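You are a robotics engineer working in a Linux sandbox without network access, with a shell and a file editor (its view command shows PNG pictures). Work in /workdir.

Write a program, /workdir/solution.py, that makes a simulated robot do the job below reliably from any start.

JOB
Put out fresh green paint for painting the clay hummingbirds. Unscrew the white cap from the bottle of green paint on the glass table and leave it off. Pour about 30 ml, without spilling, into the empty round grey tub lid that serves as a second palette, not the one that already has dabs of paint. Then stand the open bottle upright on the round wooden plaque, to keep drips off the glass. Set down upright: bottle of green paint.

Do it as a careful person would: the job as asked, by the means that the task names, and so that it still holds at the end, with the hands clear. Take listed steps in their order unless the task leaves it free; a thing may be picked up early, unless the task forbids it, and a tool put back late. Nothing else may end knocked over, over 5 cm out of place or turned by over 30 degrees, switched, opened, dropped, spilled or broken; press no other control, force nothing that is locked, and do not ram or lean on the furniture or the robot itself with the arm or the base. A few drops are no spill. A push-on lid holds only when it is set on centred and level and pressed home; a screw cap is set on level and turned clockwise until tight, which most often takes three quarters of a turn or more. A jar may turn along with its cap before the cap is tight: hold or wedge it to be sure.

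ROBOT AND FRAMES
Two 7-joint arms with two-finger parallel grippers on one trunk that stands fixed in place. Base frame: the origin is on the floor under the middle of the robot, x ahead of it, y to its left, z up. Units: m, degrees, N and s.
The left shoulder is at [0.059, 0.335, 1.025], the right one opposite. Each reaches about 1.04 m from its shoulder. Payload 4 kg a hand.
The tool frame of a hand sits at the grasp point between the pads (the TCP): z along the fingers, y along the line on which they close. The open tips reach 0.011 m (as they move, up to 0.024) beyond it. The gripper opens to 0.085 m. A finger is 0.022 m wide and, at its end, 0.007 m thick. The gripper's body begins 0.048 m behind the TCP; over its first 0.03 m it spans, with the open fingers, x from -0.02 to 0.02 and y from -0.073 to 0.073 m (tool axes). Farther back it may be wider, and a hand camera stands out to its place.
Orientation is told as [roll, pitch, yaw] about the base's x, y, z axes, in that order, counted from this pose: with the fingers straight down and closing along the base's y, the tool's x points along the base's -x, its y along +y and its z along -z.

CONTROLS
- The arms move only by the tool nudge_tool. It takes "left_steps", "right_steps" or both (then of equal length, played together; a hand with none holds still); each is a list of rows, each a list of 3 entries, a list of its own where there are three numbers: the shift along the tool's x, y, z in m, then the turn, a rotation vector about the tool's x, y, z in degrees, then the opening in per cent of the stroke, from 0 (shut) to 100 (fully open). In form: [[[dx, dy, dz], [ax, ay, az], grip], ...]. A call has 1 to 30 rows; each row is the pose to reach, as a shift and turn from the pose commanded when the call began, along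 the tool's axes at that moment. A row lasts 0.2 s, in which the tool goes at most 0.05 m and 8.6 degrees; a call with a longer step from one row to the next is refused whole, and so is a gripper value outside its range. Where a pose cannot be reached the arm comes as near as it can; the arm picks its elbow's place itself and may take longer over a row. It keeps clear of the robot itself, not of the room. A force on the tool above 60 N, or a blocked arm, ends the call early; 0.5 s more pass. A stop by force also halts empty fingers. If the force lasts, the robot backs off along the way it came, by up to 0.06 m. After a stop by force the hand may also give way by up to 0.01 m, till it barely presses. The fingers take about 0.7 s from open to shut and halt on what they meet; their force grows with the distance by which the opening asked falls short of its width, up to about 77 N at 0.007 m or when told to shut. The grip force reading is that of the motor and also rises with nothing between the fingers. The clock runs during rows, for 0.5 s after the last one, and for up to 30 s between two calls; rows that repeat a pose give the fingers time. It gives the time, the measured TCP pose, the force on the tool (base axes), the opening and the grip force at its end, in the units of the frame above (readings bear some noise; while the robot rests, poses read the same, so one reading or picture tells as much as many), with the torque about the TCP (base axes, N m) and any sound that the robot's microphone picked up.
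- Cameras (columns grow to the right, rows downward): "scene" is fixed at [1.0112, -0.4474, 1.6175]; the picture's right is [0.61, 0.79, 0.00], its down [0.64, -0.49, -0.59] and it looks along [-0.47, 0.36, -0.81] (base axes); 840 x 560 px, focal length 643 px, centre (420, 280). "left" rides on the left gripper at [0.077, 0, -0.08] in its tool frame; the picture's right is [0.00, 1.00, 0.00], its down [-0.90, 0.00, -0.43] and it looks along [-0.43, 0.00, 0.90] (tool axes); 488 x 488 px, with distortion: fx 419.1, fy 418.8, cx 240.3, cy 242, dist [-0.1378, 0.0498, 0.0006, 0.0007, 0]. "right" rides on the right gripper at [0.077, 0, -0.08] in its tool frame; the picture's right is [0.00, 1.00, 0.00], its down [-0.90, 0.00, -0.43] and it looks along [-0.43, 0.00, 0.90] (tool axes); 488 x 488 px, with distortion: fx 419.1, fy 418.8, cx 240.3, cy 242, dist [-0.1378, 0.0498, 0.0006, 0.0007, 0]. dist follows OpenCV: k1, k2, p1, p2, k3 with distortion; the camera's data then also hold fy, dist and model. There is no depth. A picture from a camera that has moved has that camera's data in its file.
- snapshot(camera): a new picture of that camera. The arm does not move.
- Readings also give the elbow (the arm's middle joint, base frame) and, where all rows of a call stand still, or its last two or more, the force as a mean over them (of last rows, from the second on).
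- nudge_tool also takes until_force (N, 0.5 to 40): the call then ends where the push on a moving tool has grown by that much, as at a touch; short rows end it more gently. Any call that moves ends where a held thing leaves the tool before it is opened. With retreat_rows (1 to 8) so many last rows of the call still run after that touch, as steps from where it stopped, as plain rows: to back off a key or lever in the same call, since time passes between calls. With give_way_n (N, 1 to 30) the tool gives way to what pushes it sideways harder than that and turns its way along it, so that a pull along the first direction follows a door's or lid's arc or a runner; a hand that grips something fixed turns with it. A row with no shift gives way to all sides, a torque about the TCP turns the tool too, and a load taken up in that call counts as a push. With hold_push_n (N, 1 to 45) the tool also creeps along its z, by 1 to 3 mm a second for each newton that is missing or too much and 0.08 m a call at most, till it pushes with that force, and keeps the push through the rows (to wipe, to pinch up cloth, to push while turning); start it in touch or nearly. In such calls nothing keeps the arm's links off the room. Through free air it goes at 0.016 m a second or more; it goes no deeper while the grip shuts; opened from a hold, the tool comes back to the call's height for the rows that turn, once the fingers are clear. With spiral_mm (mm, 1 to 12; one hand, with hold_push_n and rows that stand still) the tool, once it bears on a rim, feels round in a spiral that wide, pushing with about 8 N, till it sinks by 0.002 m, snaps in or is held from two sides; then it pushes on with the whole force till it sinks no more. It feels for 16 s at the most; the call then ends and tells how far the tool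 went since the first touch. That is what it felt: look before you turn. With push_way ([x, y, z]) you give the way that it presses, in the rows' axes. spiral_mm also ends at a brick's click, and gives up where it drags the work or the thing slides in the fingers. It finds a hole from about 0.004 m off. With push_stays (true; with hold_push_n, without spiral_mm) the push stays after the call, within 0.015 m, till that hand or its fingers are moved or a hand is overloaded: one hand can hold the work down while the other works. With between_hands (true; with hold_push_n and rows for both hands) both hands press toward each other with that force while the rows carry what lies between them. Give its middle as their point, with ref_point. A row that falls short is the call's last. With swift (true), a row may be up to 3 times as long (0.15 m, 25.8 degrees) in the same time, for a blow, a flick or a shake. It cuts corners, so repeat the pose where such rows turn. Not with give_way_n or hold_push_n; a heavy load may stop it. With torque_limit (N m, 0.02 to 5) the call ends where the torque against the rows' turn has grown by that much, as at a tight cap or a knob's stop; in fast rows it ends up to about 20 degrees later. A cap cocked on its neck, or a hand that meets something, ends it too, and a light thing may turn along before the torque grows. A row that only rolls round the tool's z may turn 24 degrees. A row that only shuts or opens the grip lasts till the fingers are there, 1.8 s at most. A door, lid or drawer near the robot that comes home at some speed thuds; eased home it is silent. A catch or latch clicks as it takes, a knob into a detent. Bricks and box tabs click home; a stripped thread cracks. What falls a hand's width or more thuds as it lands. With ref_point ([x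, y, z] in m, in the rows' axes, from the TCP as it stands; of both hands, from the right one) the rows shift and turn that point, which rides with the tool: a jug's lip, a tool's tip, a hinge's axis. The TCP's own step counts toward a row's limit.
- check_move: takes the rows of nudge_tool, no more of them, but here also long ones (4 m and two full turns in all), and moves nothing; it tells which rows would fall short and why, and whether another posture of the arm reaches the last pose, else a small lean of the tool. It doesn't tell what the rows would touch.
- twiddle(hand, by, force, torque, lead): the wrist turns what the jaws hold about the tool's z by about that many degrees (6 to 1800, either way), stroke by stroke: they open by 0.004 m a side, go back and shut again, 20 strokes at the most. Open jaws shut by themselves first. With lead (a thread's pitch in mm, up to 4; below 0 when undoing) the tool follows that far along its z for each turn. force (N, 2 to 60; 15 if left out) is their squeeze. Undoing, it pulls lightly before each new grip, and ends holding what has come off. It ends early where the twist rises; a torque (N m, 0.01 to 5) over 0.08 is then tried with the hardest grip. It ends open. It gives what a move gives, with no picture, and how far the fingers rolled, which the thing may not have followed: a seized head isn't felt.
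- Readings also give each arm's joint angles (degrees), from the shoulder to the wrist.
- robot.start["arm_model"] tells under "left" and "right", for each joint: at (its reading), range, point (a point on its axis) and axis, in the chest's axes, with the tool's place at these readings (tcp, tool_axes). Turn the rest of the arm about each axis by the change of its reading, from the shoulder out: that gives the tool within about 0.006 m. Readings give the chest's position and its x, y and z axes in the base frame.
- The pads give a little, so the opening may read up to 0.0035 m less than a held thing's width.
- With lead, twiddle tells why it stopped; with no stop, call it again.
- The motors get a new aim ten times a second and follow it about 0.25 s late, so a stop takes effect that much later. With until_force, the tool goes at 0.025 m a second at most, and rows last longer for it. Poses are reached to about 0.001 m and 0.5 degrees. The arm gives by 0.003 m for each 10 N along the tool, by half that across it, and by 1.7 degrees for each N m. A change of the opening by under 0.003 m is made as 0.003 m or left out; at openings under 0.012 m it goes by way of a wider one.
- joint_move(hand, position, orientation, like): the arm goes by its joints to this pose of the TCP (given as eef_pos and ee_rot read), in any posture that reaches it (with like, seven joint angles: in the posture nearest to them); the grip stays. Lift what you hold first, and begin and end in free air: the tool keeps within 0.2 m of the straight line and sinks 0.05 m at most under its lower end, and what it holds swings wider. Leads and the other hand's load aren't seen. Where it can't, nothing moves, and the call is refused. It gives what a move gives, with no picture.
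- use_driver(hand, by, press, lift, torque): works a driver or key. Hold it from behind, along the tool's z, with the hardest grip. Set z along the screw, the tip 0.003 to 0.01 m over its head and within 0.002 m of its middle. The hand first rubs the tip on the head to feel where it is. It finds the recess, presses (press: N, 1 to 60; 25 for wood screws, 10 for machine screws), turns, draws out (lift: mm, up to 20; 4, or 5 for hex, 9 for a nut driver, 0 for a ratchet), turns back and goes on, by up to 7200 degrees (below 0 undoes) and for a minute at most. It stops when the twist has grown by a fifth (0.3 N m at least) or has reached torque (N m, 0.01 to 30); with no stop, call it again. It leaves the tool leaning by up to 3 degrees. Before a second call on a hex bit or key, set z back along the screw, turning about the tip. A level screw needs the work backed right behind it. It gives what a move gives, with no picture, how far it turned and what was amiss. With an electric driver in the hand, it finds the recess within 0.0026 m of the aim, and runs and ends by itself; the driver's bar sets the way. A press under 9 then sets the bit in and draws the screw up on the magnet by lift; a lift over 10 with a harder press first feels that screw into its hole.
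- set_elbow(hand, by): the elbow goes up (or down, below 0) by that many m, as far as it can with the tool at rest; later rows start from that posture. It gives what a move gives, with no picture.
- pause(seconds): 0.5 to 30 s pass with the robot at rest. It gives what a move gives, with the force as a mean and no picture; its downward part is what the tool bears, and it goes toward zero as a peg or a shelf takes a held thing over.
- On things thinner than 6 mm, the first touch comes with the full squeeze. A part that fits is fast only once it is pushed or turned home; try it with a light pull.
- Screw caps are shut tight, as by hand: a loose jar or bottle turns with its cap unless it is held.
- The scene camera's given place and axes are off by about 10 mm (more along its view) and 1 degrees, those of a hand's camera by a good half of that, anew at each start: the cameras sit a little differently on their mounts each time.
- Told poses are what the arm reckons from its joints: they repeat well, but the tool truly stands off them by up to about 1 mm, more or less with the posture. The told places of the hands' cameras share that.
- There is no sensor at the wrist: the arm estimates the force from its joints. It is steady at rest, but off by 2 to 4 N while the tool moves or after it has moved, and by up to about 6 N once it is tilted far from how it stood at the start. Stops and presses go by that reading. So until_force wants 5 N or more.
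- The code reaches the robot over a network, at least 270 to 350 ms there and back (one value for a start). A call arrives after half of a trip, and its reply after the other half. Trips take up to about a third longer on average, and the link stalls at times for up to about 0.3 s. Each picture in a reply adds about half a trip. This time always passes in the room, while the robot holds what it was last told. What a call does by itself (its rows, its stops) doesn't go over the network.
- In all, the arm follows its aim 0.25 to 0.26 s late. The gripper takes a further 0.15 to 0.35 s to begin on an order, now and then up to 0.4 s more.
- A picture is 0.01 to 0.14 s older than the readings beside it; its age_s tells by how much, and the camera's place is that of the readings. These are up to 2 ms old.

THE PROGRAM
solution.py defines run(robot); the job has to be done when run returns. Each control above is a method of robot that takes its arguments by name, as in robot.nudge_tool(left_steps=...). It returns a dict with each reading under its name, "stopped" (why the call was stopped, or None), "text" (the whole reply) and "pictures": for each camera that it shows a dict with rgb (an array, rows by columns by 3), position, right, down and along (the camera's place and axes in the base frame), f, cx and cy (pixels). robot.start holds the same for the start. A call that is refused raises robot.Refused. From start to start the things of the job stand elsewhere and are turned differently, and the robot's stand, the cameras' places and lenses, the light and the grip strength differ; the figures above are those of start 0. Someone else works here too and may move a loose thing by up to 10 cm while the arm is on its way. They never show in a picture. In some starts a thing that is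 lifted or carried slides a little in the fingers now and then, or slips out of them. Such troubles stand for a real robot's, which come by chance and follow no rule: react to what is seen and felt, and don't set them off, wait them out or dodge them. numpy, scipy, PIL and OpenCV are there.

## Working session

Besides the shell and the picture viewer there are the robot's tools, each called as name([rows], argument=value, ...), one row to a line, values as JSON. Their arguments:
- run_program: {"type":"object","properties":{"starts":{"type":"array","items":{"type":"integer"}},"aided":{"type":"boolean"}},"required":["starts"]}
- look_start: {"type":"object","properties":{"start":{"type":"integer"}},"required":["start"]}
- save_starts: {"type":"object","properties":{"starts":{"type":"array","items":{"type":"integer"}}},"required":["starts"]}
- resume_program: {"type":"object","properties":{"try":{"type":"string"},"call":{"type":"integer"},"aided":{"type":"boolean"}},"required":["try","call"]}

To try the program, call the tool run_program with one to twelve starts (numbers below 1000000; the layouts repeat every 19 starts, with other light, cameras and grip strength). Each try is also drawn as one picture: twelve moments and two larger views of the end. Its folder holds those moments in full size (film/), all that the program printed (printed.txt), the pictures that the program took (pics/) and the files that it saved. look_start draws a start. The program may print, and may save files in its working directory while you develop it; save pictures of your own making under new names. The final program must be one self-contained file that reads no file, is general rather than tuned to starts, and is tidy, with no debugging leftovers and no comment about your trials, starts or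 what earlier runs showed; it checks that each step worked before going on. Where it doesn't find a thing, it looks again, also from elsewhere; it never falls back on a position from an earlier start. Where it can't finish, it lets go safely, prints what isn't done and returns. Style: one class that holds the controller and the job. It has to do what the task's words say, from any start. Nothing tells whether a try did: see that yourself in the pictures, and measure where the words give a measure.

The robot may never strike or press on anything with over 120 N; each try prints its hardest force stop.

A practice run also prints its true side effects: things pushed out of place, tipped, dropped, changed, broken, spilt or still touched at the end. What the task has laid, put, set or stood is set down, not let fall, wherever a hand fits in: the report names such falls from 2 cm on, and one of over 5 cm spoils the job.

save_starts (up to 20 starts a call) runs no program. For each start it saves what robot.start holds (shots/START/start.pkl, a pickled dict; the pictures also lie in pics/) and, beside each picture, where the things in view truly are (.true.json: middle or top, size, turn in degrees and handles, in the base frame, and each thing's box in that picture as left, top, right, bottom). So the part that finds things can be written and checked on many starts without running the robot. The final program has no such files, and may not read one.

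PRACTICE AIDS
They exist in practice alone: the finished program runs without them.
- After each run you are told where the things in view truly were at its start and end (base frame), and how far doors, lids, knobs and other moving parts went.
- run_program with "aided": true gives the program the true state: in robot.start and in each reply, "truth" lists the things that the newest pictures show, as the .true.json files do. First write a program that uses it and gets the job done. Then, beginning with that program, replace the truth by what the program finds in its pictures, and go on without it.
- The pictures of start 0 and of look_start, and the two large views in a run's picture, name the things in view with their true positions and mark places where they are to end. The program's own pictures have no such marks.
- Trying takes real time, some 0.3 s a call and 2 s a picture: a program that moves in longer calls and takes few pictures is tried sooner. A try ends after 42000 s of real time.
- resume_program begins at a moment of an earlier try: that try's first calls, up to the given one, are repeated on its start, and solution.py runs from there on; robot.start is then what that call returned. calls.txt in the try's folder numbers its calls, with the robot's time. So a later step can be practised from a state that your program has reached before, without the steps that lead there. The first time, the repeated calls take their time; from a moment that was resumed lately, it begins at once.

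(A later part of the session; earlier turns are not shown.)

```bash
cd /workdir; cat > dev/crop.py <<'E'
import pickle,cv2,numpy as np,json
out=[]
for i in range(19):
    im=pickle.load(open(f'shots/{i}/start.pkl','rb'))['pictures']['scene']['rgb']
    t=json.load(open(f'shots/{i}/pics/000_scene.true.json'))['things']
    b=[x for x in t if x['name']=='bottle of green paint'][0]['box']
    cx,cy=(b[0]+b[2])//2,(b[1]+b[3])//2
    c=cv2.getRectSubPix(np.ascontiguousarray(im[:,:,::-1]),(60,120),(cx,cy-4))
    out.append(cv2.resize(c,None,fx=3,fy=3,interpolation=cv2.INTER_CUBIC))
out.append(np.zeros_like(out[0]))
cv2.imwrite('dev/a.jpg',np.vstack([np.hstack(out[:10]),np.hstack(out[10:])]))
out=[]
for i in (1,4,9,12,14,17):
    p=pickle.load(open(f'shots/{i}/start.pkl','rb'))['pictures']
    out.append(np.hstack([p['right']['rgb'],p['left']['rgb']])[:,:,::-1])
cv2.imwrite('dev/b.jpg',cv2.resize(np.vstack([np.hstack(out[i:i+2]) for i in (0,2,4)]),None,fx=.75,fy=.75,interpolation=cv2.INTER_AREA))
E
python3 dev/crop.py
```

```text
(no output)
```

View /workdir/dev/a.jpg

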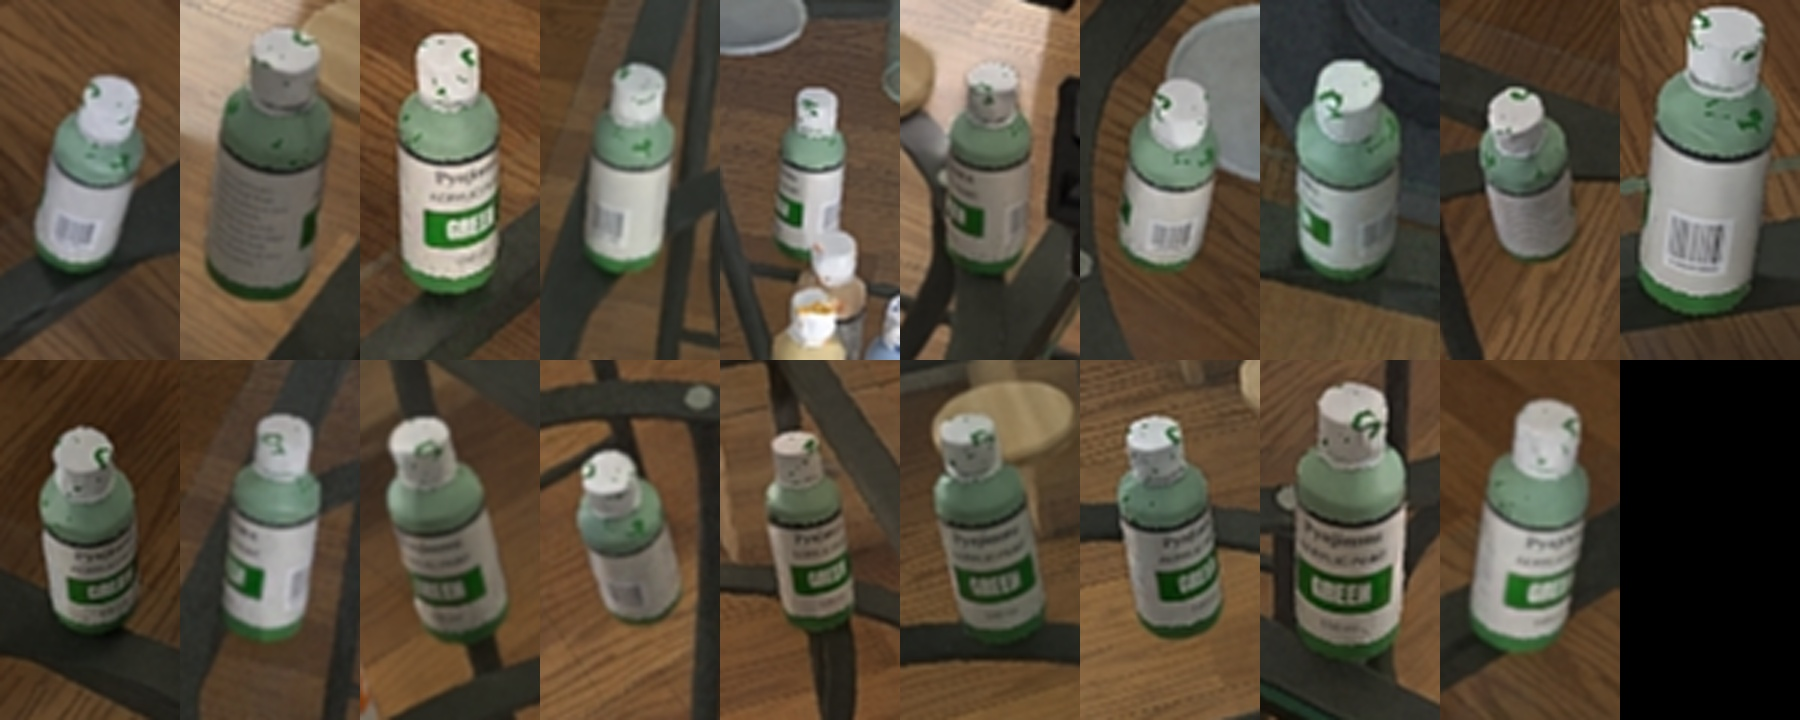

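View /workdir/dev/b.jpg

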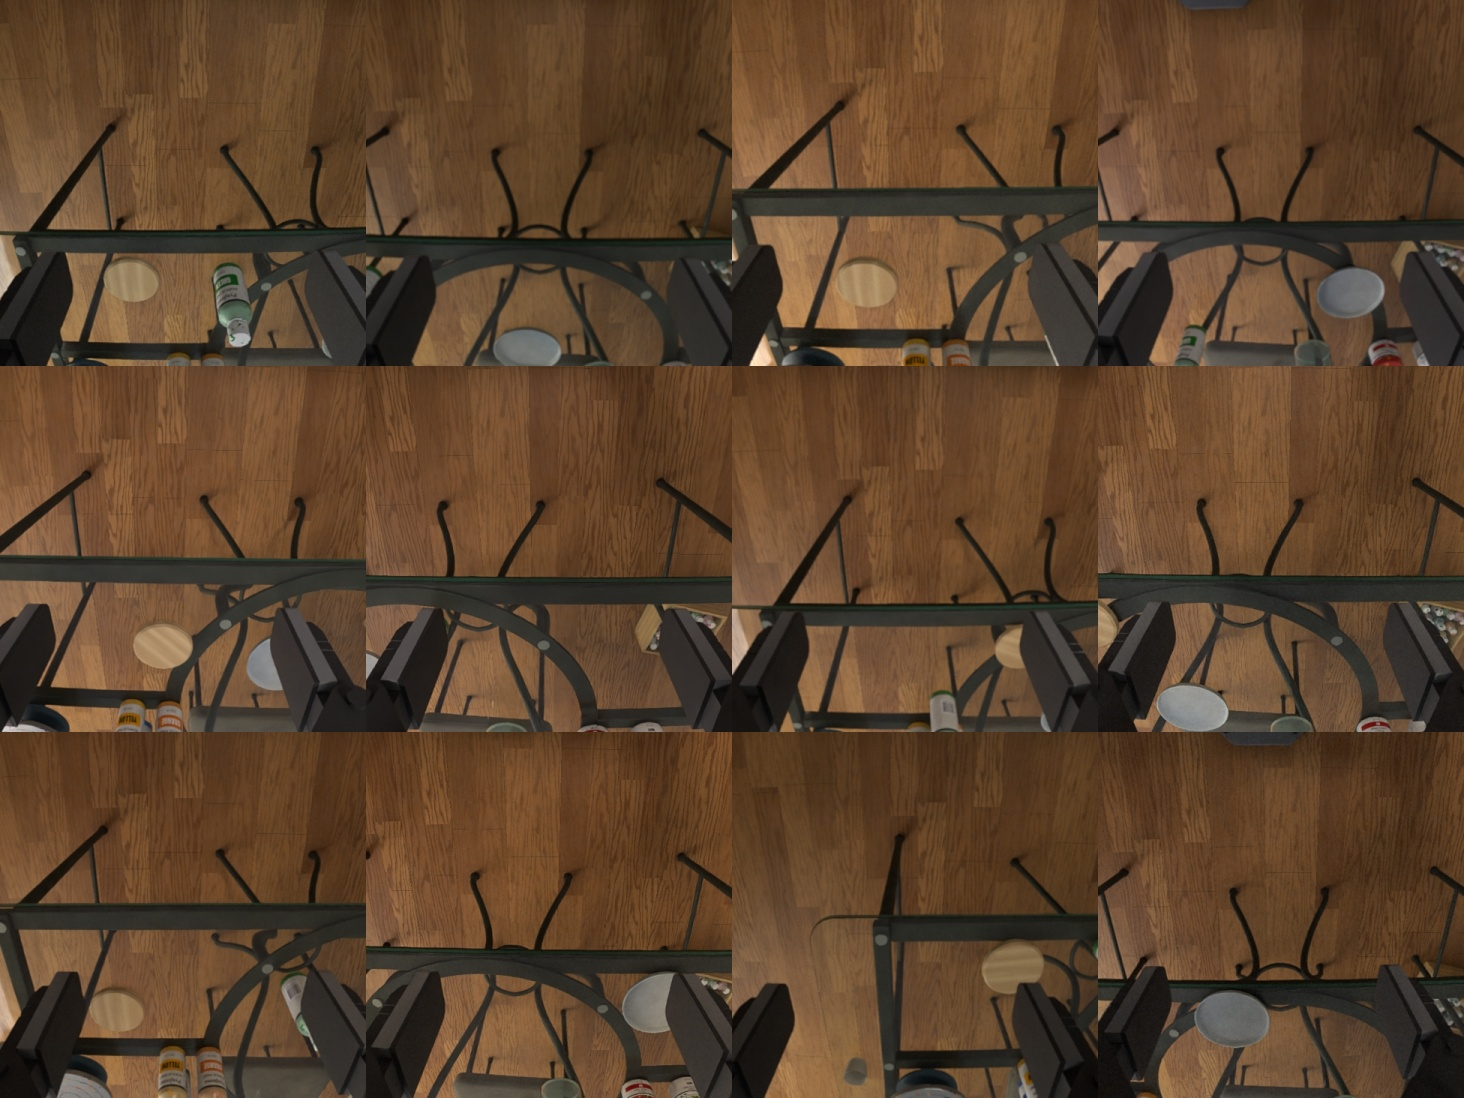

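```bash
cd /workdir; cat > dev/lib.py <<'E'
import pickle,cv2,numpy as np,json
from scipy.spatial.transform import Rotation as Rot
R0=np.diag([-1.,1,-1])
def rot(e): return Rot.from_euler('xyz',e,degrees=True).as_matrix()@R0
def start(i): return pickle.load(open(f'/workdir/shots/{i}/start.pkl','rb'))
def truth(i): return {x['name']:x for x in json.load(open(f'/workdir/shots/{i}/pics/000_scene.true.json'))['things'][::-1]}
def proj(p,X):
    X=np.asarray(X,float); M=np.array([p['right'],p['down'],p['along']])
    c=(X-np.array(p['position']))@M.T
    x,y=c[...,0]/c[...,2],c[...,1]/c[...,2]
    if 'dist' in p:
        k1,k2,p1,p2,k3=p['dist'];r=x*x+y*y;g=1+k1*r+k2*r*r+k3*r**3
        x,y=x*g+2*p1*x*y+p2*(r+2*x*x),y*g+p1*(r+2*y*y)+2*p2*x*y
    return np.stack([p['f']*x+p['cx'],p.get('fy',p['f'])*y+p['cy']],-1)
E
cat > dev/hand.py <<'E'
from lib import *
out=[]
for i,h in ((3,'right'),(5,'left'),(14,'left'),(9,'right')):
    d=start(i);p=d['pictures']['scene'];T=np.array(d[h+'_eef_pos']);R=rot(d[h+'_ee_rot'])
    c=proj(p,T+R@[0,0,-.11]);S=3.5
    W,H=130,220
    im=cv2.getRectSubPix(np.ascontiguousarray(p['rgb'][:,:,::-1]),(W,H),tuple(c))
    im=(255*(im/255.)**.55).astype(np.uint8)
    im=cv2.resize(im,None,fx=S,fy=S,interpolation=cv2.INTER_CUBIC)
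    for z in np.arange(0,-.26,-.05):
        for x in (-.1,-.05,0,.05,.1):
            u=(proj(p,T+R@([x,0,z] if i!=9 else [0,x,z]))-c+[W/2,H/2])*S
            cv2.circle(im,tuple(int(a) for a in u),3,(0,255,255) if x>=0 else (0,0,255),-1)
    out.append(im)
cv2.imwrite('/workdir/dev/a.jpg',np.hstack(out))
for i in range(19):
    d=start(i); print(i,{k:(p['f'],p['cx'],p['cy'],p['rgb'].shape[:2],p.get('dist')) for k,p in d['pictures'].items() if k!='left'}, np.round(rot(d['right_ee_rot']).T@(d['pictures']['right']['position']-d['right_eef_pos']),4),np.round(rot(d['right_ee_rot']).T@(d['pictures']['right']['along']),3))
E
cd dev; python3 hand.py
```

```text
0 {'scene': (643.0, 420.0, 280.0, (560, 840), None), 'right': (419.1, 240.3, 242.0, (488, 488), array([-0.1378,  0.0498,  0.0006,  0.0007,  0.    ]))} [ 0.0771 -0.0007 -0.0814] [-0.43   0.002  0.903]
1 {'scene': (769.3, 420.0, 280.0, (560, 840), None), 'right': (419.1, 240.3, 242.0, (488, 488), array([-0.1378,  0.0498,  0.0006,  0.0007,  0.    ]))} [ 0.0768 -0.0006 -0.0812] [-0.431  0.001  0.902]
2 {'scene': (642.5, 420.0, 280.0, (560, 840), None), 'right': (419.1, 240.3, 242.0, (488, 488), array([-0.1378,  0.0498,  0.0006,  0.0007,  0.    ]))} [ 0.0767  0.0006 -0.0812] [-0.43  -0.     0.903]
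3 {'scene': (612.8, 420.0, 280.0, (560, 840), None), 'right': (419.1, 240.3, 242.0, (488, 488), array([-0.1378,  0.0498,  0.0006,  0.0007,  0.    ]))} [ 0.0768  0.0008 -0.0815] [-0.432  0.001  0.902]
4 {'scene': (769.3, 420.0, 280.0, (560, 840), None), 'right': (419.1, 240.3, 242.0, (488, 488), array([-0.1378,  0.0498,  0.0006,  0.0007,  0.    ]))} [ 0.0762  0.0001 -0.0813] [-0.43   0.002  0.903]
5 {'scene': (769.3, 420.0, 280.0, (560, 840), None), 'right': (419.1, 240.3, 242.0, (488, 488), array([-0.1378,  0.0498,  0.0006,  0.0007,  0.    ]))} [ 0.077   0.0004 -0.0809] [-0.43  -0.     0.903]
6 {'scene': (769.3, 420.0, 280.0, (560, 840), None), 'right': (419.1, 240.3, 242.0, (488, 488), array([-0.1378,  0.0498,  0.0006,  0.0007,  0.    ]))} [ 0.0766  0.0009 -0.0813] [-0.43  -0.001  0.903]
7 {'scene': (646.2, 420.0, 280.0, (560, 840), None), 'right': (419.1, 240.3, 242.0, (488, 488), array([-0.1378,  0.0498,  0.0006,  0.0007,  0.    ]))} [ 0.0772 -0.0008 -0.0813] [-0.43   0.001  0.903]
8 {'scene': (571.7, 420.0, 280.0, (560, 840), None), 'right': (419.1, 240.3, 242.0, (488, 488), array([-0.1378,  0.0498,  0.0006,  0.0007,  0.    ]))} [ 0.077  -0.0005 -0.0812] [-0.429 -0.002  0.903]
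9 {'scene': (714.7, 420.0, 280.0, (560, 840), None), 'right': (419.1, 240.3, 242.0, (488, 488), array([-0.1378,  0.0498,  0.0006,  0.0007,  0.    ]))} [ 0.0772  0.0005 -0.0815] [-0.428  0.002  0.904]
10 {'scene': (578.2, 420.0, 280.0, (560, 840), None), 'right': (419.1, 240.3, 242.0, (488, 488), array([-0.1378,  0.0498,  0.0006,  0.0007,  0.    ]))} [ 0.077   0.0004 -0.0807] [-0.43   0.     0.903]
11 {'scene': (622.3, 420.0, 280.0, (560, 840), None), 'right': (419.1, 240.3, 242.0, (488, 488), array([-0.1378,  0.0498,  0.0006,  0.0007,  0.    ]))} [ 0.0773  0.0001 -0.0811] [-0.429 -0.     0.904]
12 {'scene': (582.8, 420.0, 280.0, (560, 840), None), 'right': (419.1, 240.3, 242.0, (488, 488), array([-0.1378,  0.0498,  0.0006,  0.0007,  0.    ]))} [ 0.0773 -0.0002 -0.0805] [-0.431  0.001  0.902]
13 {'scene': (539.7, 420.0, 280.0, (560, 840), None), 'right': (419.1, 240.3, 242.0, (488, 488), array([-0.1378,  0.0498,  0.0006,  0.0007,  0.    ]))} [ 0.0768 -0.0005 -0.0813] [-0.429 -0.003  0.903]
14 {'scene': (541.4, 420.0, 280.0, (560, 840), None), 'right': (419.1, 240.3, 242.0, (488, 488), array([-0.1378,  0.0498,  0.0006,  0.0007,  0.    ]))} [ 0.0771  0.0003 -0.0813] [-0.43  -0.     0.903]
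15 {'scene': (568.7, 420.0, 280.0, (560, 840), None), 'right': (419.1, 240.3, 242.0, (488, 488), array([-0.1378,  0.0498,  0.0006,  0.0007,  0.    ]))} [ 0.0766 -0.0005 -0.0812] [-0.431 -0.001  0.902]
16 {'scene': (769.3, 420.0, 280.0, (560, 840), None), 'right': (419.1, 240.3, 242.0, (488, 488), array([-0.1378,  0.0498,  0.0006,  0.0007,  0.    ]))} [ 0.0767 -0.0004 -0.0811] [-0.429  0.001  0.903]
17 {'scene': (769.3, 420.0, 280.0, (560, 840), None), 'right': (419.1, 240.3, 242.0, (488, 488), array([-0.1378,  0.0498,  0.0006,  0.0007,  0.    ]))} [ 0.0773 -0.0003 -0.0811] [-0.429  0.002  0.903]
18 {'scene': (729.7, 420.0, 280.0, (560, 840), None), 'right': (419.1, 240.3, 242.0, (488, 488), array([-0.1378,  0.0498,  0.0006,  0.0007,  0.    ]))} [ 0.0766  0.0005 -0.081 ] [-0.43   0.001  0.903]
```

View /workdir/dev/a.jpg

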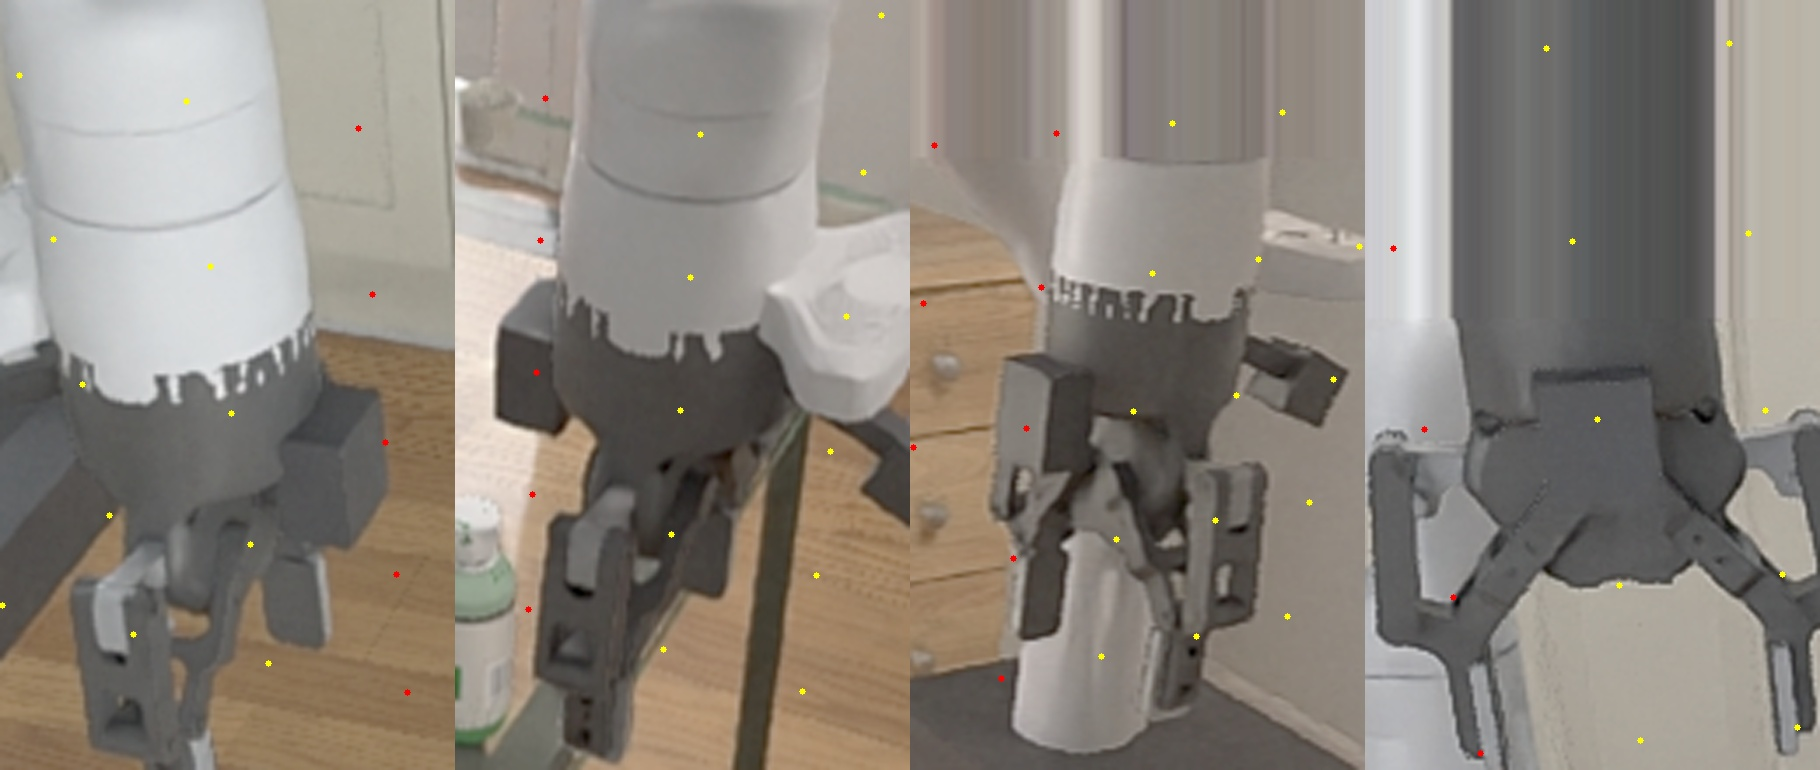

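```bash
cd /workdir; cat > dev/base.py <<'E'
import numpy as np, cv2, pickle, json
from scipy.spatial.transform import Rotation as Rot
R0=np.diag([-1.,1,-1]); UP=np.array([0,0,1.])
def rot(e): return Rot.from_euler('xyz',e,degrees=True).as_matrix()@R0
def eul(R): return Rot.from_matrix(R@R0).as_euler('xyz',degrees=True)
def turn(axis,deg): return Rot.from_rotvec(np.asarray(axis,float)*np.radians(deg)).as_matrix()
def side(az,pitch):
    a,p=np.radians([az,pitch]); z=np.array([np.cos(a)*np.cos(p),np.sin(a)*np.cos(p),-np.sin(p)])
    x=np.array([np.cos(a)*np.sin(p),np.sin(a)*np.sin(p),np.cos(p)]); return np.column_stack([x,np.cross(z,x),z])
class B:
    def __init__(s,robot):
        s.r=robot; s.s=robot.start; s.g={h:100. if robot.start[h+'_opening']>.08 else 0. for h in('left','right')}; s.n=0
    def pose(s,h): return np.array(s.s[h+'_eef_pos']),rot(s.s[h+'_ee_rot'])
    def call(s,name,**k):
        r=getattr(s.r,name)(**k)
        if 'left_eef_pos' in r: s.s=r
        s.n+=1
        return r
    def show(s,tag,h):
        r=s.s; print(s.n,tag,'t',r['clock'],r[h+'_eef_pos'],r[h+'_ee_rot'],'F',r[h+'_ft_force'],'T',r[h+'_ft_torque'],'op',r[h+'_opening'],r[h+'_finger_force'],'q',r[h+'_joint angles'],r['stopped'],list(r.get('pictures',{})))
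    def rows(s,h,poses,**k):
        p0,Q=s.pose(h)
        rows=[[(Q.T@(p-p0)).tolist(),Rot.from_matrix(Q.T@R).as_rotvec(degrees=True).tolist(),s.g[h]] for p,R in poses]
        return s.call('nudge_tool',**{h+'_steps':rows},**k)
    def move(s,h,p,R=None,v=.035,w=7,**k):
        p0,Q=s.pose(h); R=Q if R is None else R; p=np.asarray(p,float)
        rv=Rot.from_matrix(Q.T@R).as_rotvec(degrees=True)
        n=int(max(np.linalg.norm(p-p0)/v,np.linalg.norm(rv)/w))+1
        P=[(p0+(p-p0)*t,Q@Rot.from_rotvec(rv*t,degrees=True).as_matrix()) for t in np.arange(1,n+1)/n]
        for i in range(0,n,30):
            r=s.rows(h,P[i:i+30],**k)
            if r['stopped']: break
        return r
    def grip(s,h,g):
        s.g[h]=g; return s.call('nudge_tool',**{h+'_steps':[[[0,0,0],[0,0,0],g]]})
    def jm(s,h,p,R,like=None):
        return s.call('joint_move',hand=h,position=list(map(float,p)),orientation=eul(R).tolist(),**({'like':like} if like else {}))
    def snap(s,c):
        r=s.r.snapshot(camera=c); s.n+=1; s.last=r; return r['pictures'][c]
    def true(s,name,r=None):
        r=r or s.r.start
        t=r['truth']; t=t['things'] if isinstance(t,dict) else t
        return [x for x in t if x['name']==name][0]
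E
cat > dev/e1.py <<'E'
def run(robot):
    s=B(robot); print(robot.start['truth'])
    b=np.array(s.true('bottle of green paint')['centre'])
    az=np.degrees(np.arctan2(b[1]+.335,b[0]-.06))-15
    R=side(az,12); f=np.array([np.cos(np.radians(az)),np.sin(np.radians(az)),0])
    g=np.array([b[0],b[1],.797])-.003*f
    s.move('left',[.5,.35,1.1]); s.show('l','left')
    r=s.jm('right',g-.12*f+[0,0,.08],R,[-20,60,0,110,0,-70,-30]); s.show('pre','right'); print(r['text'])
    s.move('right',g-.08*f,R); s.snap('right')
    s.move('right',g,R,v=.02); s.show('at','right')
    r=s.grip('right',45); s.show('grip','right'); print(r['text'])
    s.snap('right');s.snap('scene')
    C=rot([0,0,az+180-90])
    s.move('left',[b[0],b[1],.96],rot([0,0,az-45])); s.show('over','left'); s.snap('left')
    s.grip('left',55)
    s.move('left',[b[0],b[1],.872],v=.015); s.show('down','left'); s.snap('left');s.snap('scene');s.snap('right')
    r=s.call('twiddle',hand='left',by=-90,force=30,lead=-3); print(r['text'])
    s.snap('left');s.snap('scene');s.snap('right'); print(s.last.get('truth'))
E
cat dev/base.py dev/e1.py > solution.py
```

```text
(no output)
```

run_program(starts=[0], aided=true)

```text
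start 0: the program ran to its end; ended at 47 s after 19 calls; force stops 0; side effects: paint green is still touched; picture: runs/002_start0/film.png
truly, at the start (base frame, m): bottle of green paint middle [0.643, 0.093, 0.801], turned -91.0 degrees; spare tub lid middle [0.668, 0.294, 0.745], turned -1.0 degrees; round wooden plaque middle [0.696, -0.409, 0.746], turned 95.0 degrees; bottle cap middle [0.643, 0.093, 0.857], turned -91.0 degrees; bottle cap middle [0.908, -0.23, 0.857], turned -100.0 degrees; bottle cap middle [0.905, -0.295, 0.857], turned -80.0 degrees; bottle of orange paint middle [0.908, -0.23, 0.801], turned -100.0 degrees
truly, at the end (base frame, m): bottle of green paint middle [0.643, 0.093, 0.802], turned -84.0 degrees; spare tub lid middle [0.668, 0.294, 0.745], turned -1.0 degrees; round wooden plaque middle [0.696, -0.409, 0.746], turned 95.0 degrees; bottle cap middle [0.643, 0.093, 0.858], turned 2.0 degrees; wooden stirring stick middle [0.918, 0.189, 0.814], turned 8.0 degrees; brush jar middle [0.93, 0.18, 0.797], turned 0.0 degrees; pot lid middle [0.925, 0.33, 0.787], turned -90.0 degrees; pot of red paint middle [0.925, 0.33, 0.765], turned -90.0 degrees; bare clay hummingbird middle [1.023, 0.08, 0.764], turned -160.0 degrees; bottle cap middle [0.908, -0.23, 0.857], turned -100.0 degrees; bottle of orange paint middle [0.908, -0.23, 0.801], turned -100.0 degrees; pot lid middle [0.922, 0.425, 0.787], turned -90.0 degrees; pot of white paint middle [0.922, 0.425, 0.765], turned -90.0 degrees; pot lid middle [1.015, 0.32, 0.787], turned -90.0 degrees; pot of purple paint middle [1.015, 0.32, 0.765], turned -90.0 degrees
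ight_ft_torque: [0.02, 0.21, -0.26]
right_opening: 0.0425
right_finger_force: 35.2
right_joint angles: [31.0, 72.9, -21.8, 103.1, -19.9, -79.6, 21.8]
right_elbow: [0.407, -0.1281, 1.151]
chest position: [-0.0001, 0.0001, 1.0249]
chest axes: [[1.0, 0.0, 0.0], [0.0, 1.0, 0.0], [0.0, 0.0, 1.0]]
fingers rolled: -90.0
strokes: 3
[{'name': 'bottle of green paint', 'centre': [0.643, 0.093, 0.802], 'size': [0.046, 0.046, 0.123], 'yaw': -84.0, 'tilt': 0, 'foot_top_z': [0.74, 0.863]}, {'name': 'spare tub lid', 'centre': [0.668, 0.294, 0.745], 'size': [0.126, 0.126, 0.009], 'yaw': -1.0, 'tilt': 0, 'foot_top_z': [0.74, 0.749]}, {'name': 'round wooden plaque', 'centre': [0.696, -0.409, 0.746], 'size': [0.09, 0.09, 0.012], 'yaw': 95.0, 'tilt': 0, 'foot_top_z': [0.74, 0.752]}, {'name': 'bottle cap', 'centre': [0.643, 0.093, 0.858], 'size': [0.027, 0.027, 0.019], 'yaw': 2.0, 'tilt': 0, 'foot_top_z': [0.848, 0.868]}, {'name': 'wooden stirring stick', 'centre': [0.918, 0.189, 0.814], 'size': [0.15, 0.017, 0.002], 'yaw': 8.0, 'tilt': 67, 'foot_top_z': [0.744, 0.884]}, {'name': 'brush jar', 'centre': [0.93, 0.18, 0.797], 'size': [0.08, 0.08, 0.115], 'yaw': 0.0, 'tilt': 0, 'foot_top_z': [0.74, 0.855]}, {'name': 'pot lid', 'centre': [0.925, 0.33, 0.787], 'size': [0.06, 0.06, 0.012], 'yaw': -90.0, 'tilt': 0, 'foot_top_z': [0.781, 0.793]}, {'name': 'pot of red paint', 'centre': [0.925, 0.33, 0.765], 'size': [0.06, 0.06, 0.05], 'yaw': -90.0, 'tilt': 0, 'foot_top_z': [0.74, 0.79]}, {'name': 'bare clay hummingbird', 'centre': [1.023, 0.08, 0.764], 'size': [0.097, 0.093, 0.048], 'yaw': -160.0, 'tilt': 0, 'foot_top_z': [0.74, 0.788]}, {'name': 'bottle cap', 'centre': [0.908, -0.23, 0.857], 'size': [0.027, 0.027, 0.019], 'yaw': -100.0, 'tilt': 0, 'foot_top_z': [0.847, 0.866]}, {'name': 'bottle of orange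 paint', 'centre': [0.908, -0.23, 0.801], 'size': [0.046, 0.046, 0.123], 'yaw': -100.0, 'tilt': 0, 'foot_top_z': [0.74, 0.863]}, {'name': 'pot lid', 'centre': [0.922, 0.425, 0.787], 'size': [0.06, 0.06, 0.012], 'yaw': -90.0, 'tilt': 0, 'foot_top_z': [0.781, 0.793]}, {'name': 'pot of white paint', 'centre': [0.922, 0.425, 0.765], 'size': [0.06, 0.06, 0.05], 'yaw': -90.0, 'tilt': 0, 'foot_top_z': [0.74, 0.79]}, {'name': 'pot lid', 'centre': [1.015, 0.32, 0.787], 'size': [0.06, 0.06, 0.012], 'yaw': -90.0, 'tilt': 0, 'foot_top_z': [0.781, 0.793]}, {'name': 'pot of purple paint', 'centre': [1.015, 0.32, 0.765], 'size': [0.06, 0.06, 0.05], 'yaw': -90.0, 'tilt': 0, 'foot_top_z': [0.74, 0.79]}]
```

```bash
cd /workdir/runs/002_start0; ls . pics film; cut -c1-260 printed.txt | grep -v '^left_\|^right_\|^chest\|^\[{' ; cat calls.txt | cut -c1-150
```

```text
.:
calls.txt
film
film.png
pics
printed.txt
solution.py

film:
00_0s.png
01_11s.png
02_11s.png
03_18s.png
04_19s.png
05_24s.png
06_24s.png
07_27s.png
08_45s.png
09_46s.png
10_46s.png
11_47s.png

pics:
000_left.json
000_left.png
000_right.json
000_right.png
000_scene.json
000_scene.png
005_right.json
005_right.png
009_right.json
009_right.png
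010_scene.json
010_scene.png
012_left.json
012_left.png
016_left.json
016_left.png
017_scene.json
017_scene.png
018_right.json
018_right.png
021_left.json
021_left.png
022_scene.json
022_scene.png
023_right.json
023_right.png
1 l t 1.7 [0.4999, 0.35, 1.1002] [-0.3, -0.1, 0.0] F [0.8, 1.0, -0.1] T [-0.29, 0.22, -0.01] op 0.0852 0.2 q [-26.8, 21.1, -36.5, 74.6, 12.2, 88.0, 171.8] None []
2 pre t 11.3 [0.5283, 0.0478, 0.8766] [0.3, 77.8, -158.5] F [-0.3, -0.8, 1.1] T [0.18, 0.38, -0.29] op 0.0852 0.1 q [33.5, 62.6, -28.9, 127.1, -29.3, -95.4, 19.5] None []
clock: 11.3
5 at t 15.1 [0.6402, 0.0916, 0.7963] [-0.3, 78.2, -158.9] F [-0.7, -2.0, 2.1] T [-0.08, 0.37, -0.01] op 0.0852 0.1 q [30.9, 73.0, -21.8, 103.2, -19.5, -79.8, 21.6] None []
6 grip t 17.7 [0.6401, 0.0916, 0.7966] [-0.5, 78.1, -159.1] F [-0.7, -2.1, 1.6] T [-0.07, 0.29, -0.02] op 0.0432 39.8 q [30.9, 72.9, -21.8, 103.3, -19.5, -79.7, 21.6] None []
clock: 17.7
right joints allow a turn about the tool's z of: [280.0, -290.0]
9 over t 21.7 [0.6435, 0.0929, 0.9596] [0.0, 0.2, -23.7] F [-1.2, 1.7, 0.8] T [-0.26, -0.2, 0.1] op 0.0852 0.0 q [10.2, 53.1, -35.6, 45.6, 27.8, 87.6, 168.9] None []
12 down t 26.1 [0.6427, 0.0934, 0.8715] [-0.1, 0.1, -23.7] F [0.8, 2.9, 1.1] T [-0.46, 0.16, 0.25] op 0.0473 0.0 q [8.5, 56.5, -34.6, 56.0, 29.3, 74.9, 165.9] None []
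clock: 45.0
fingers rolled: -90.0
strokes: 3
1 1.7 s nudge_tool
2 11.3 s joint_move
3 12.9 s nudge_tool
4 13.3 s snapshot
5 15.1 s nudge_tool
6 17.7 s nudge_tool
7 18.1 s snapshot
8 18.6 s snapshot
9 21.7 s nudge_tool
10 22.1 s snapshot
11 24.0 s nudge_tool
12 26.1 s nudge_tool
13 26.6 s snapshot
14 27.1 s snapshot
15 27.7 s snapshot
16 45.0 s twiddle
17 45.3 s snapshot
18 45.8 s snapshot
19 46.4 s snapshot
```

View /workdir/runs/002_start0/film.png

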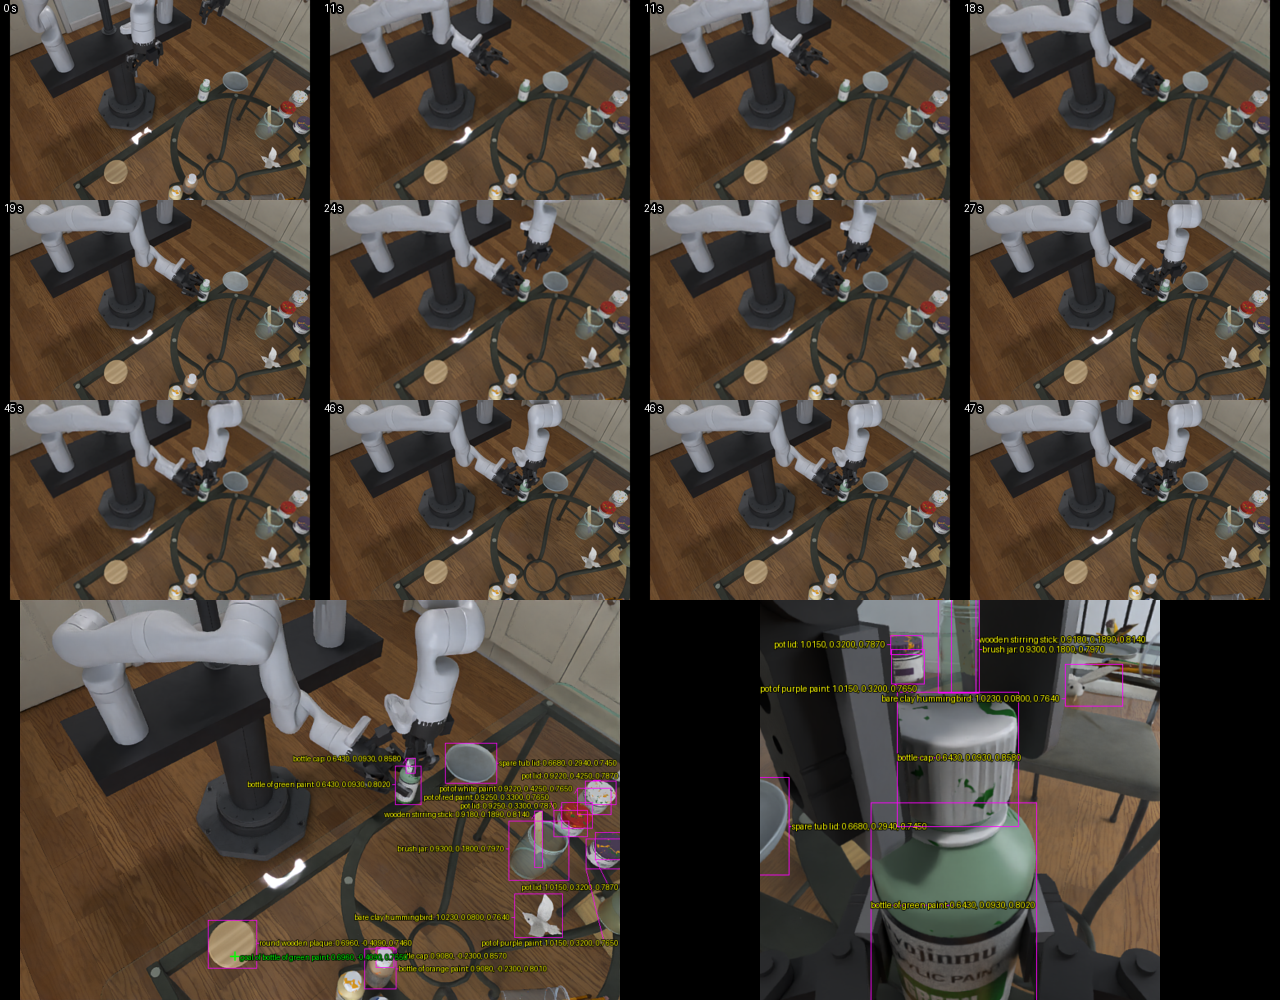

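```bash
cd /workdir; cat > dev/mt.py <<'E'
import sys,cv2,numpy as np,glob
# mt.py out cols height files...
out,cols,H=sys.argv[1],int(sys.argv[2]),int(sys.argv[3])
ims=[]
for f in sys.argv[4:]:
    im=cv2.imread(f); im=cv2.resize(im,(im.shape[1]*H//im.shape[0],H),interpolation=cv2.INTER_AREA)
    cv2.putText(im,f.split('/')[-1][:-4],(4,14),0,.5,(0,255,255),1); ims.append(im)
rows=[np.hstack(ims[i:i+cols]) for i in range(0,len(ims),cols)]
W=max(r.shape[1] for r in rows)
cv2.imwrite(out,np.vstack([np.pad(r,((0,0),(0,W-r.shape[1]),(0,0))) for r in rows]))
E
P=runs/002_start0/pics; python3 dev/mt.py dev/a.jpg 4 400 $P/005_right.png $P/009_right.png $P/012_left.png $P/016_left.png
cat > dev/e2.py <<'E'
def run(robot):
    s=B(robot); s.g={'right':45,'left':40}
    s.show('s','left')
    for k in range(4):
        r=s.call('twiddle',hand='left',by=-720,force=30,lead=-3); print({a:b for a,b in r.items() if not a.startswith(('left','right','chest','text','truth'))})
        s.show('tw','left')
        s.snap('right'); print(s.true('bottle cap',s.last),s.true('bottle of green paint',s.last))
        if r['left_finger_force']>5: break
E
cat dev/base.py dev/e2.py > solution.py
```

```text
(no output)
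```

View /workdir/dev/a.jpg

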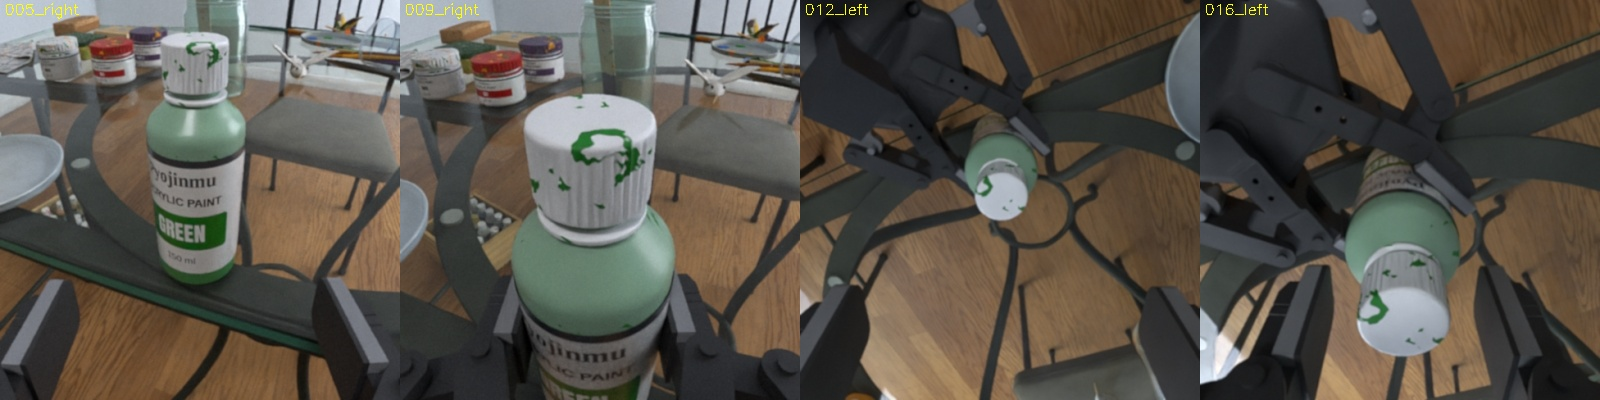

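resume_program(try="002_start0", call=16, aided=true)

```text
start 0: the program ran to its end; ended at 58 s after 2 calls; force stops 0; side effects: paint green is still touched; paint green/cap is still touched; picture: runs/003_start0/film.png
truly, at the start (base frame, m): bottle of green paint middle [0.643, 0.093, 0.801], turned -91.0 degrees; spare tub lid middle [0.668, 0.294, 0.745], turned -1.0 degrees; round wooden plaque middle [0.696, -0.409, 0.746], turned 95.0 degrees; bottle cap middle [0.643, 0.093, 0.857], turned -91.0 degrees; bottle cap middle [0.908, -0.23, 0.857], turned -100.0 degrees; bottle cap middle [0.905, -0.295, 0.857], turned -80.0 degrees; bottle of orange paint middle [0.908, -0.23, 0.801], turned -100.0 degrees
truly, at the end (base frame, m): bottle of green paint middle [0.643, 0.093, 0.802], turned -84.0 degrees; spare tub lid middle [0.668, 0.294, 0.745], turned -1.0 degrees; round wooden plaque middle [0.696, -0.409, 0.746], turned 95.0 degrees; bottle cap middle [0.643, 0.092, 0.865], turned -87.0 degrees; wooden stirring stick middle [0.918, 0.189, 0.814], turned 8.0 degrees; brush jar middle [0.93, 0.18, 0.797], turned 0.0 degrees; pot lid middle [0.925, 0.33, 0.787], turned -90.0 degrees; pot of red paint middle [0.925, 0.33, 0.765], turned -90.0 degrees; bare clay hummingbird middle [1.023, 0.08, 0.764], turned -160.0 degrees; bottle cap middle [0.908, -0.23, 0.857], turned -100.0 degrees; bottle of orange paint middle [0.908, -0.23, 0.801], turned -100.0 degrees; pot lid middle [0.922, 0.425, 0.787], turned -90.0 degrees; pot of white paint middle [0.922, 0.425, 0.765], turned -90.0 degrees; pot lid middle [1.015, 0.32, 0.787], turned -90.0 degrees; pot of purple paint middle [1.015, 0.32, 0.765], turned -90.0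 degrees
0 s t 45.0 [0.6431, 0.0928, 0.8735] [-0.1, 0.2, 66.3] F [0.7, -0.1, 0.6] T [-0.07, -0.03, 0.06] op 0.0408 0.0 q [15.3, 53.2, -16.1, 56.4, 13.3, 71.9, 84.4] None []
{'stopped': 'it has come off its thread and is still held', 'clock': 57.1, 'fingers rolled': -270.0, 'strokes': 2, 'pictures': {}}
1 tw t 57.1 [0.6425, 0.0923, 0.8804] [0.0, -0.5, -23.5] F [-0.3, 1.3, -2.3] T [-0.2, 0.02, -0.04] op 0.0271 76.3 q [38.6, 54.9, 41.0, 58.2, -33.6, 76.7, -160.2] it has come off its thread and is still held []
{'name': 'bottle cap', 'centre': [0.643, 0.092, 0.865], 'size': [0.027, 0.027, 0.019], 'yaw': -87.0, 'tilt': 0, 'foot_top_z': [0.855, 0.874]} {'name': 'bottle of green paint', 'centre': [0.643, 0.093, 0.802], 'size': [0.046, 0.046, 0.123], 'yaw': -84.0, 'tilt': 0, 'foot_top_z': [0.74, 0.863]}
```

```bash
cd /workdir; cat >> dev/base.py <<'E'
HANDPTS=np.array([[x,y,z] for x in(-.02,.02) for y in(-.068,.068) for z in(-.035,-.1)]+[[x,y,.02] for x in(-.011,.011) for y in(-.032,.032)]+[[-.062,y,z] for y in(-.02,.02) for z in(-.072,-.12)]+[[.105,y,z] for y in(-.02,.02) for z in(-.075,-.11)]+[[.085,y,-.14] for y in(-.047,.047)]+[[.047*np.cos(a),.047*np.sin(a),z] for a in np.arange(0,6.28,.52) for z in(-.1,-.3)])
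def aim(cam,target,updir):
    a=np.asarray(target,float)-cam; a/=np.linalg.norm(a); d=-(updir-a*(a@updir)); d/=np.linalg.norm(d); r=np.cross(d,a)
    M=np.array([[0,1,0],[-.903,0,-.43],[-.43,0,.903]])
    R=Rot.from_matrix(np.column_stack([r,d,a])@M).as_matrix()
    return cam-R@[.077,0,-.081],R
E
cat > dev/e3.py <<'E'
def run(robot):
    s=B(robot); s.g={'right':45,'left':0}
    p,R=s.pose('left'); s.move('left',p+[0,0,.06],v=.015); s.snap('right'); s.snap('left')
    s.move('left',[.62,.47,.93],rot([0,0,-60])); s.move('left',[.62,.47,.785]); s.show('ov','left')
    r=s.move('left',[.62,.47,.755],v=.004,until_force=6); s.show('touch','left')
    s.grip('left',60); s.move('left',[.62,.47,.9]); s.g['left']=100
    lid=np.array([.668,.294,.745])
    p,R=aim(lid+[-.07,.17,.17],lid+[0,0,.015],UP)
    s.jm('left',p,R); s.show('watch','left'); s.snap('left')
    p,R=s.pose('right'); s.move('right',p+[0,0,.03],v=.01)
    az=46; f=np.array([np.cos(np.radians(az)),np.sin(np.radians(az)),0]); l=np.cross(UP,f)
    R1=side(az,12); lipt=R1.T@(.003*f+.066*UP+.011*l)
    def pp(th):
        R=turn(-f,th)@R1
        low=min((HANDPTS@R.T)[:,2].min()-(R@lipt)[2], -.123*np.cos(np.radians(th))-.012*np.sin(np.radians(th)))
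        lip=lid-.015*l; lip[2]=.762-low
        return lip-R@lipt,R
    s.move('right',*pp(0),v=.015,w=3); s.show('p0','right'); s.snap('left'); s.snap('scene')
    s.rows('right',[pp(t) for t in np.arange(2,51,2)]); s.show('p50','right'); s.snap('left'); s.snap('right');s.snap('scene')
    for t in range(53,93,3):
        s.rows('right',[pp(t-2),pp(t-1),pp(t)]); s.snap('left'); s.call('pause',seconds=3); s.show(f'p{t} {(pp(t)[0]+pp(t)[1]@lipt)[2]:.3f}','right'); s.snap('left')
    s.snap('right');s.snap('scene'); print(s.true('bottle of green paint',s.last),s.true('spare tub lid',s.last))
E
cat dev/base.py dev/e3.py > solution.py
```

```text
(no output)
```

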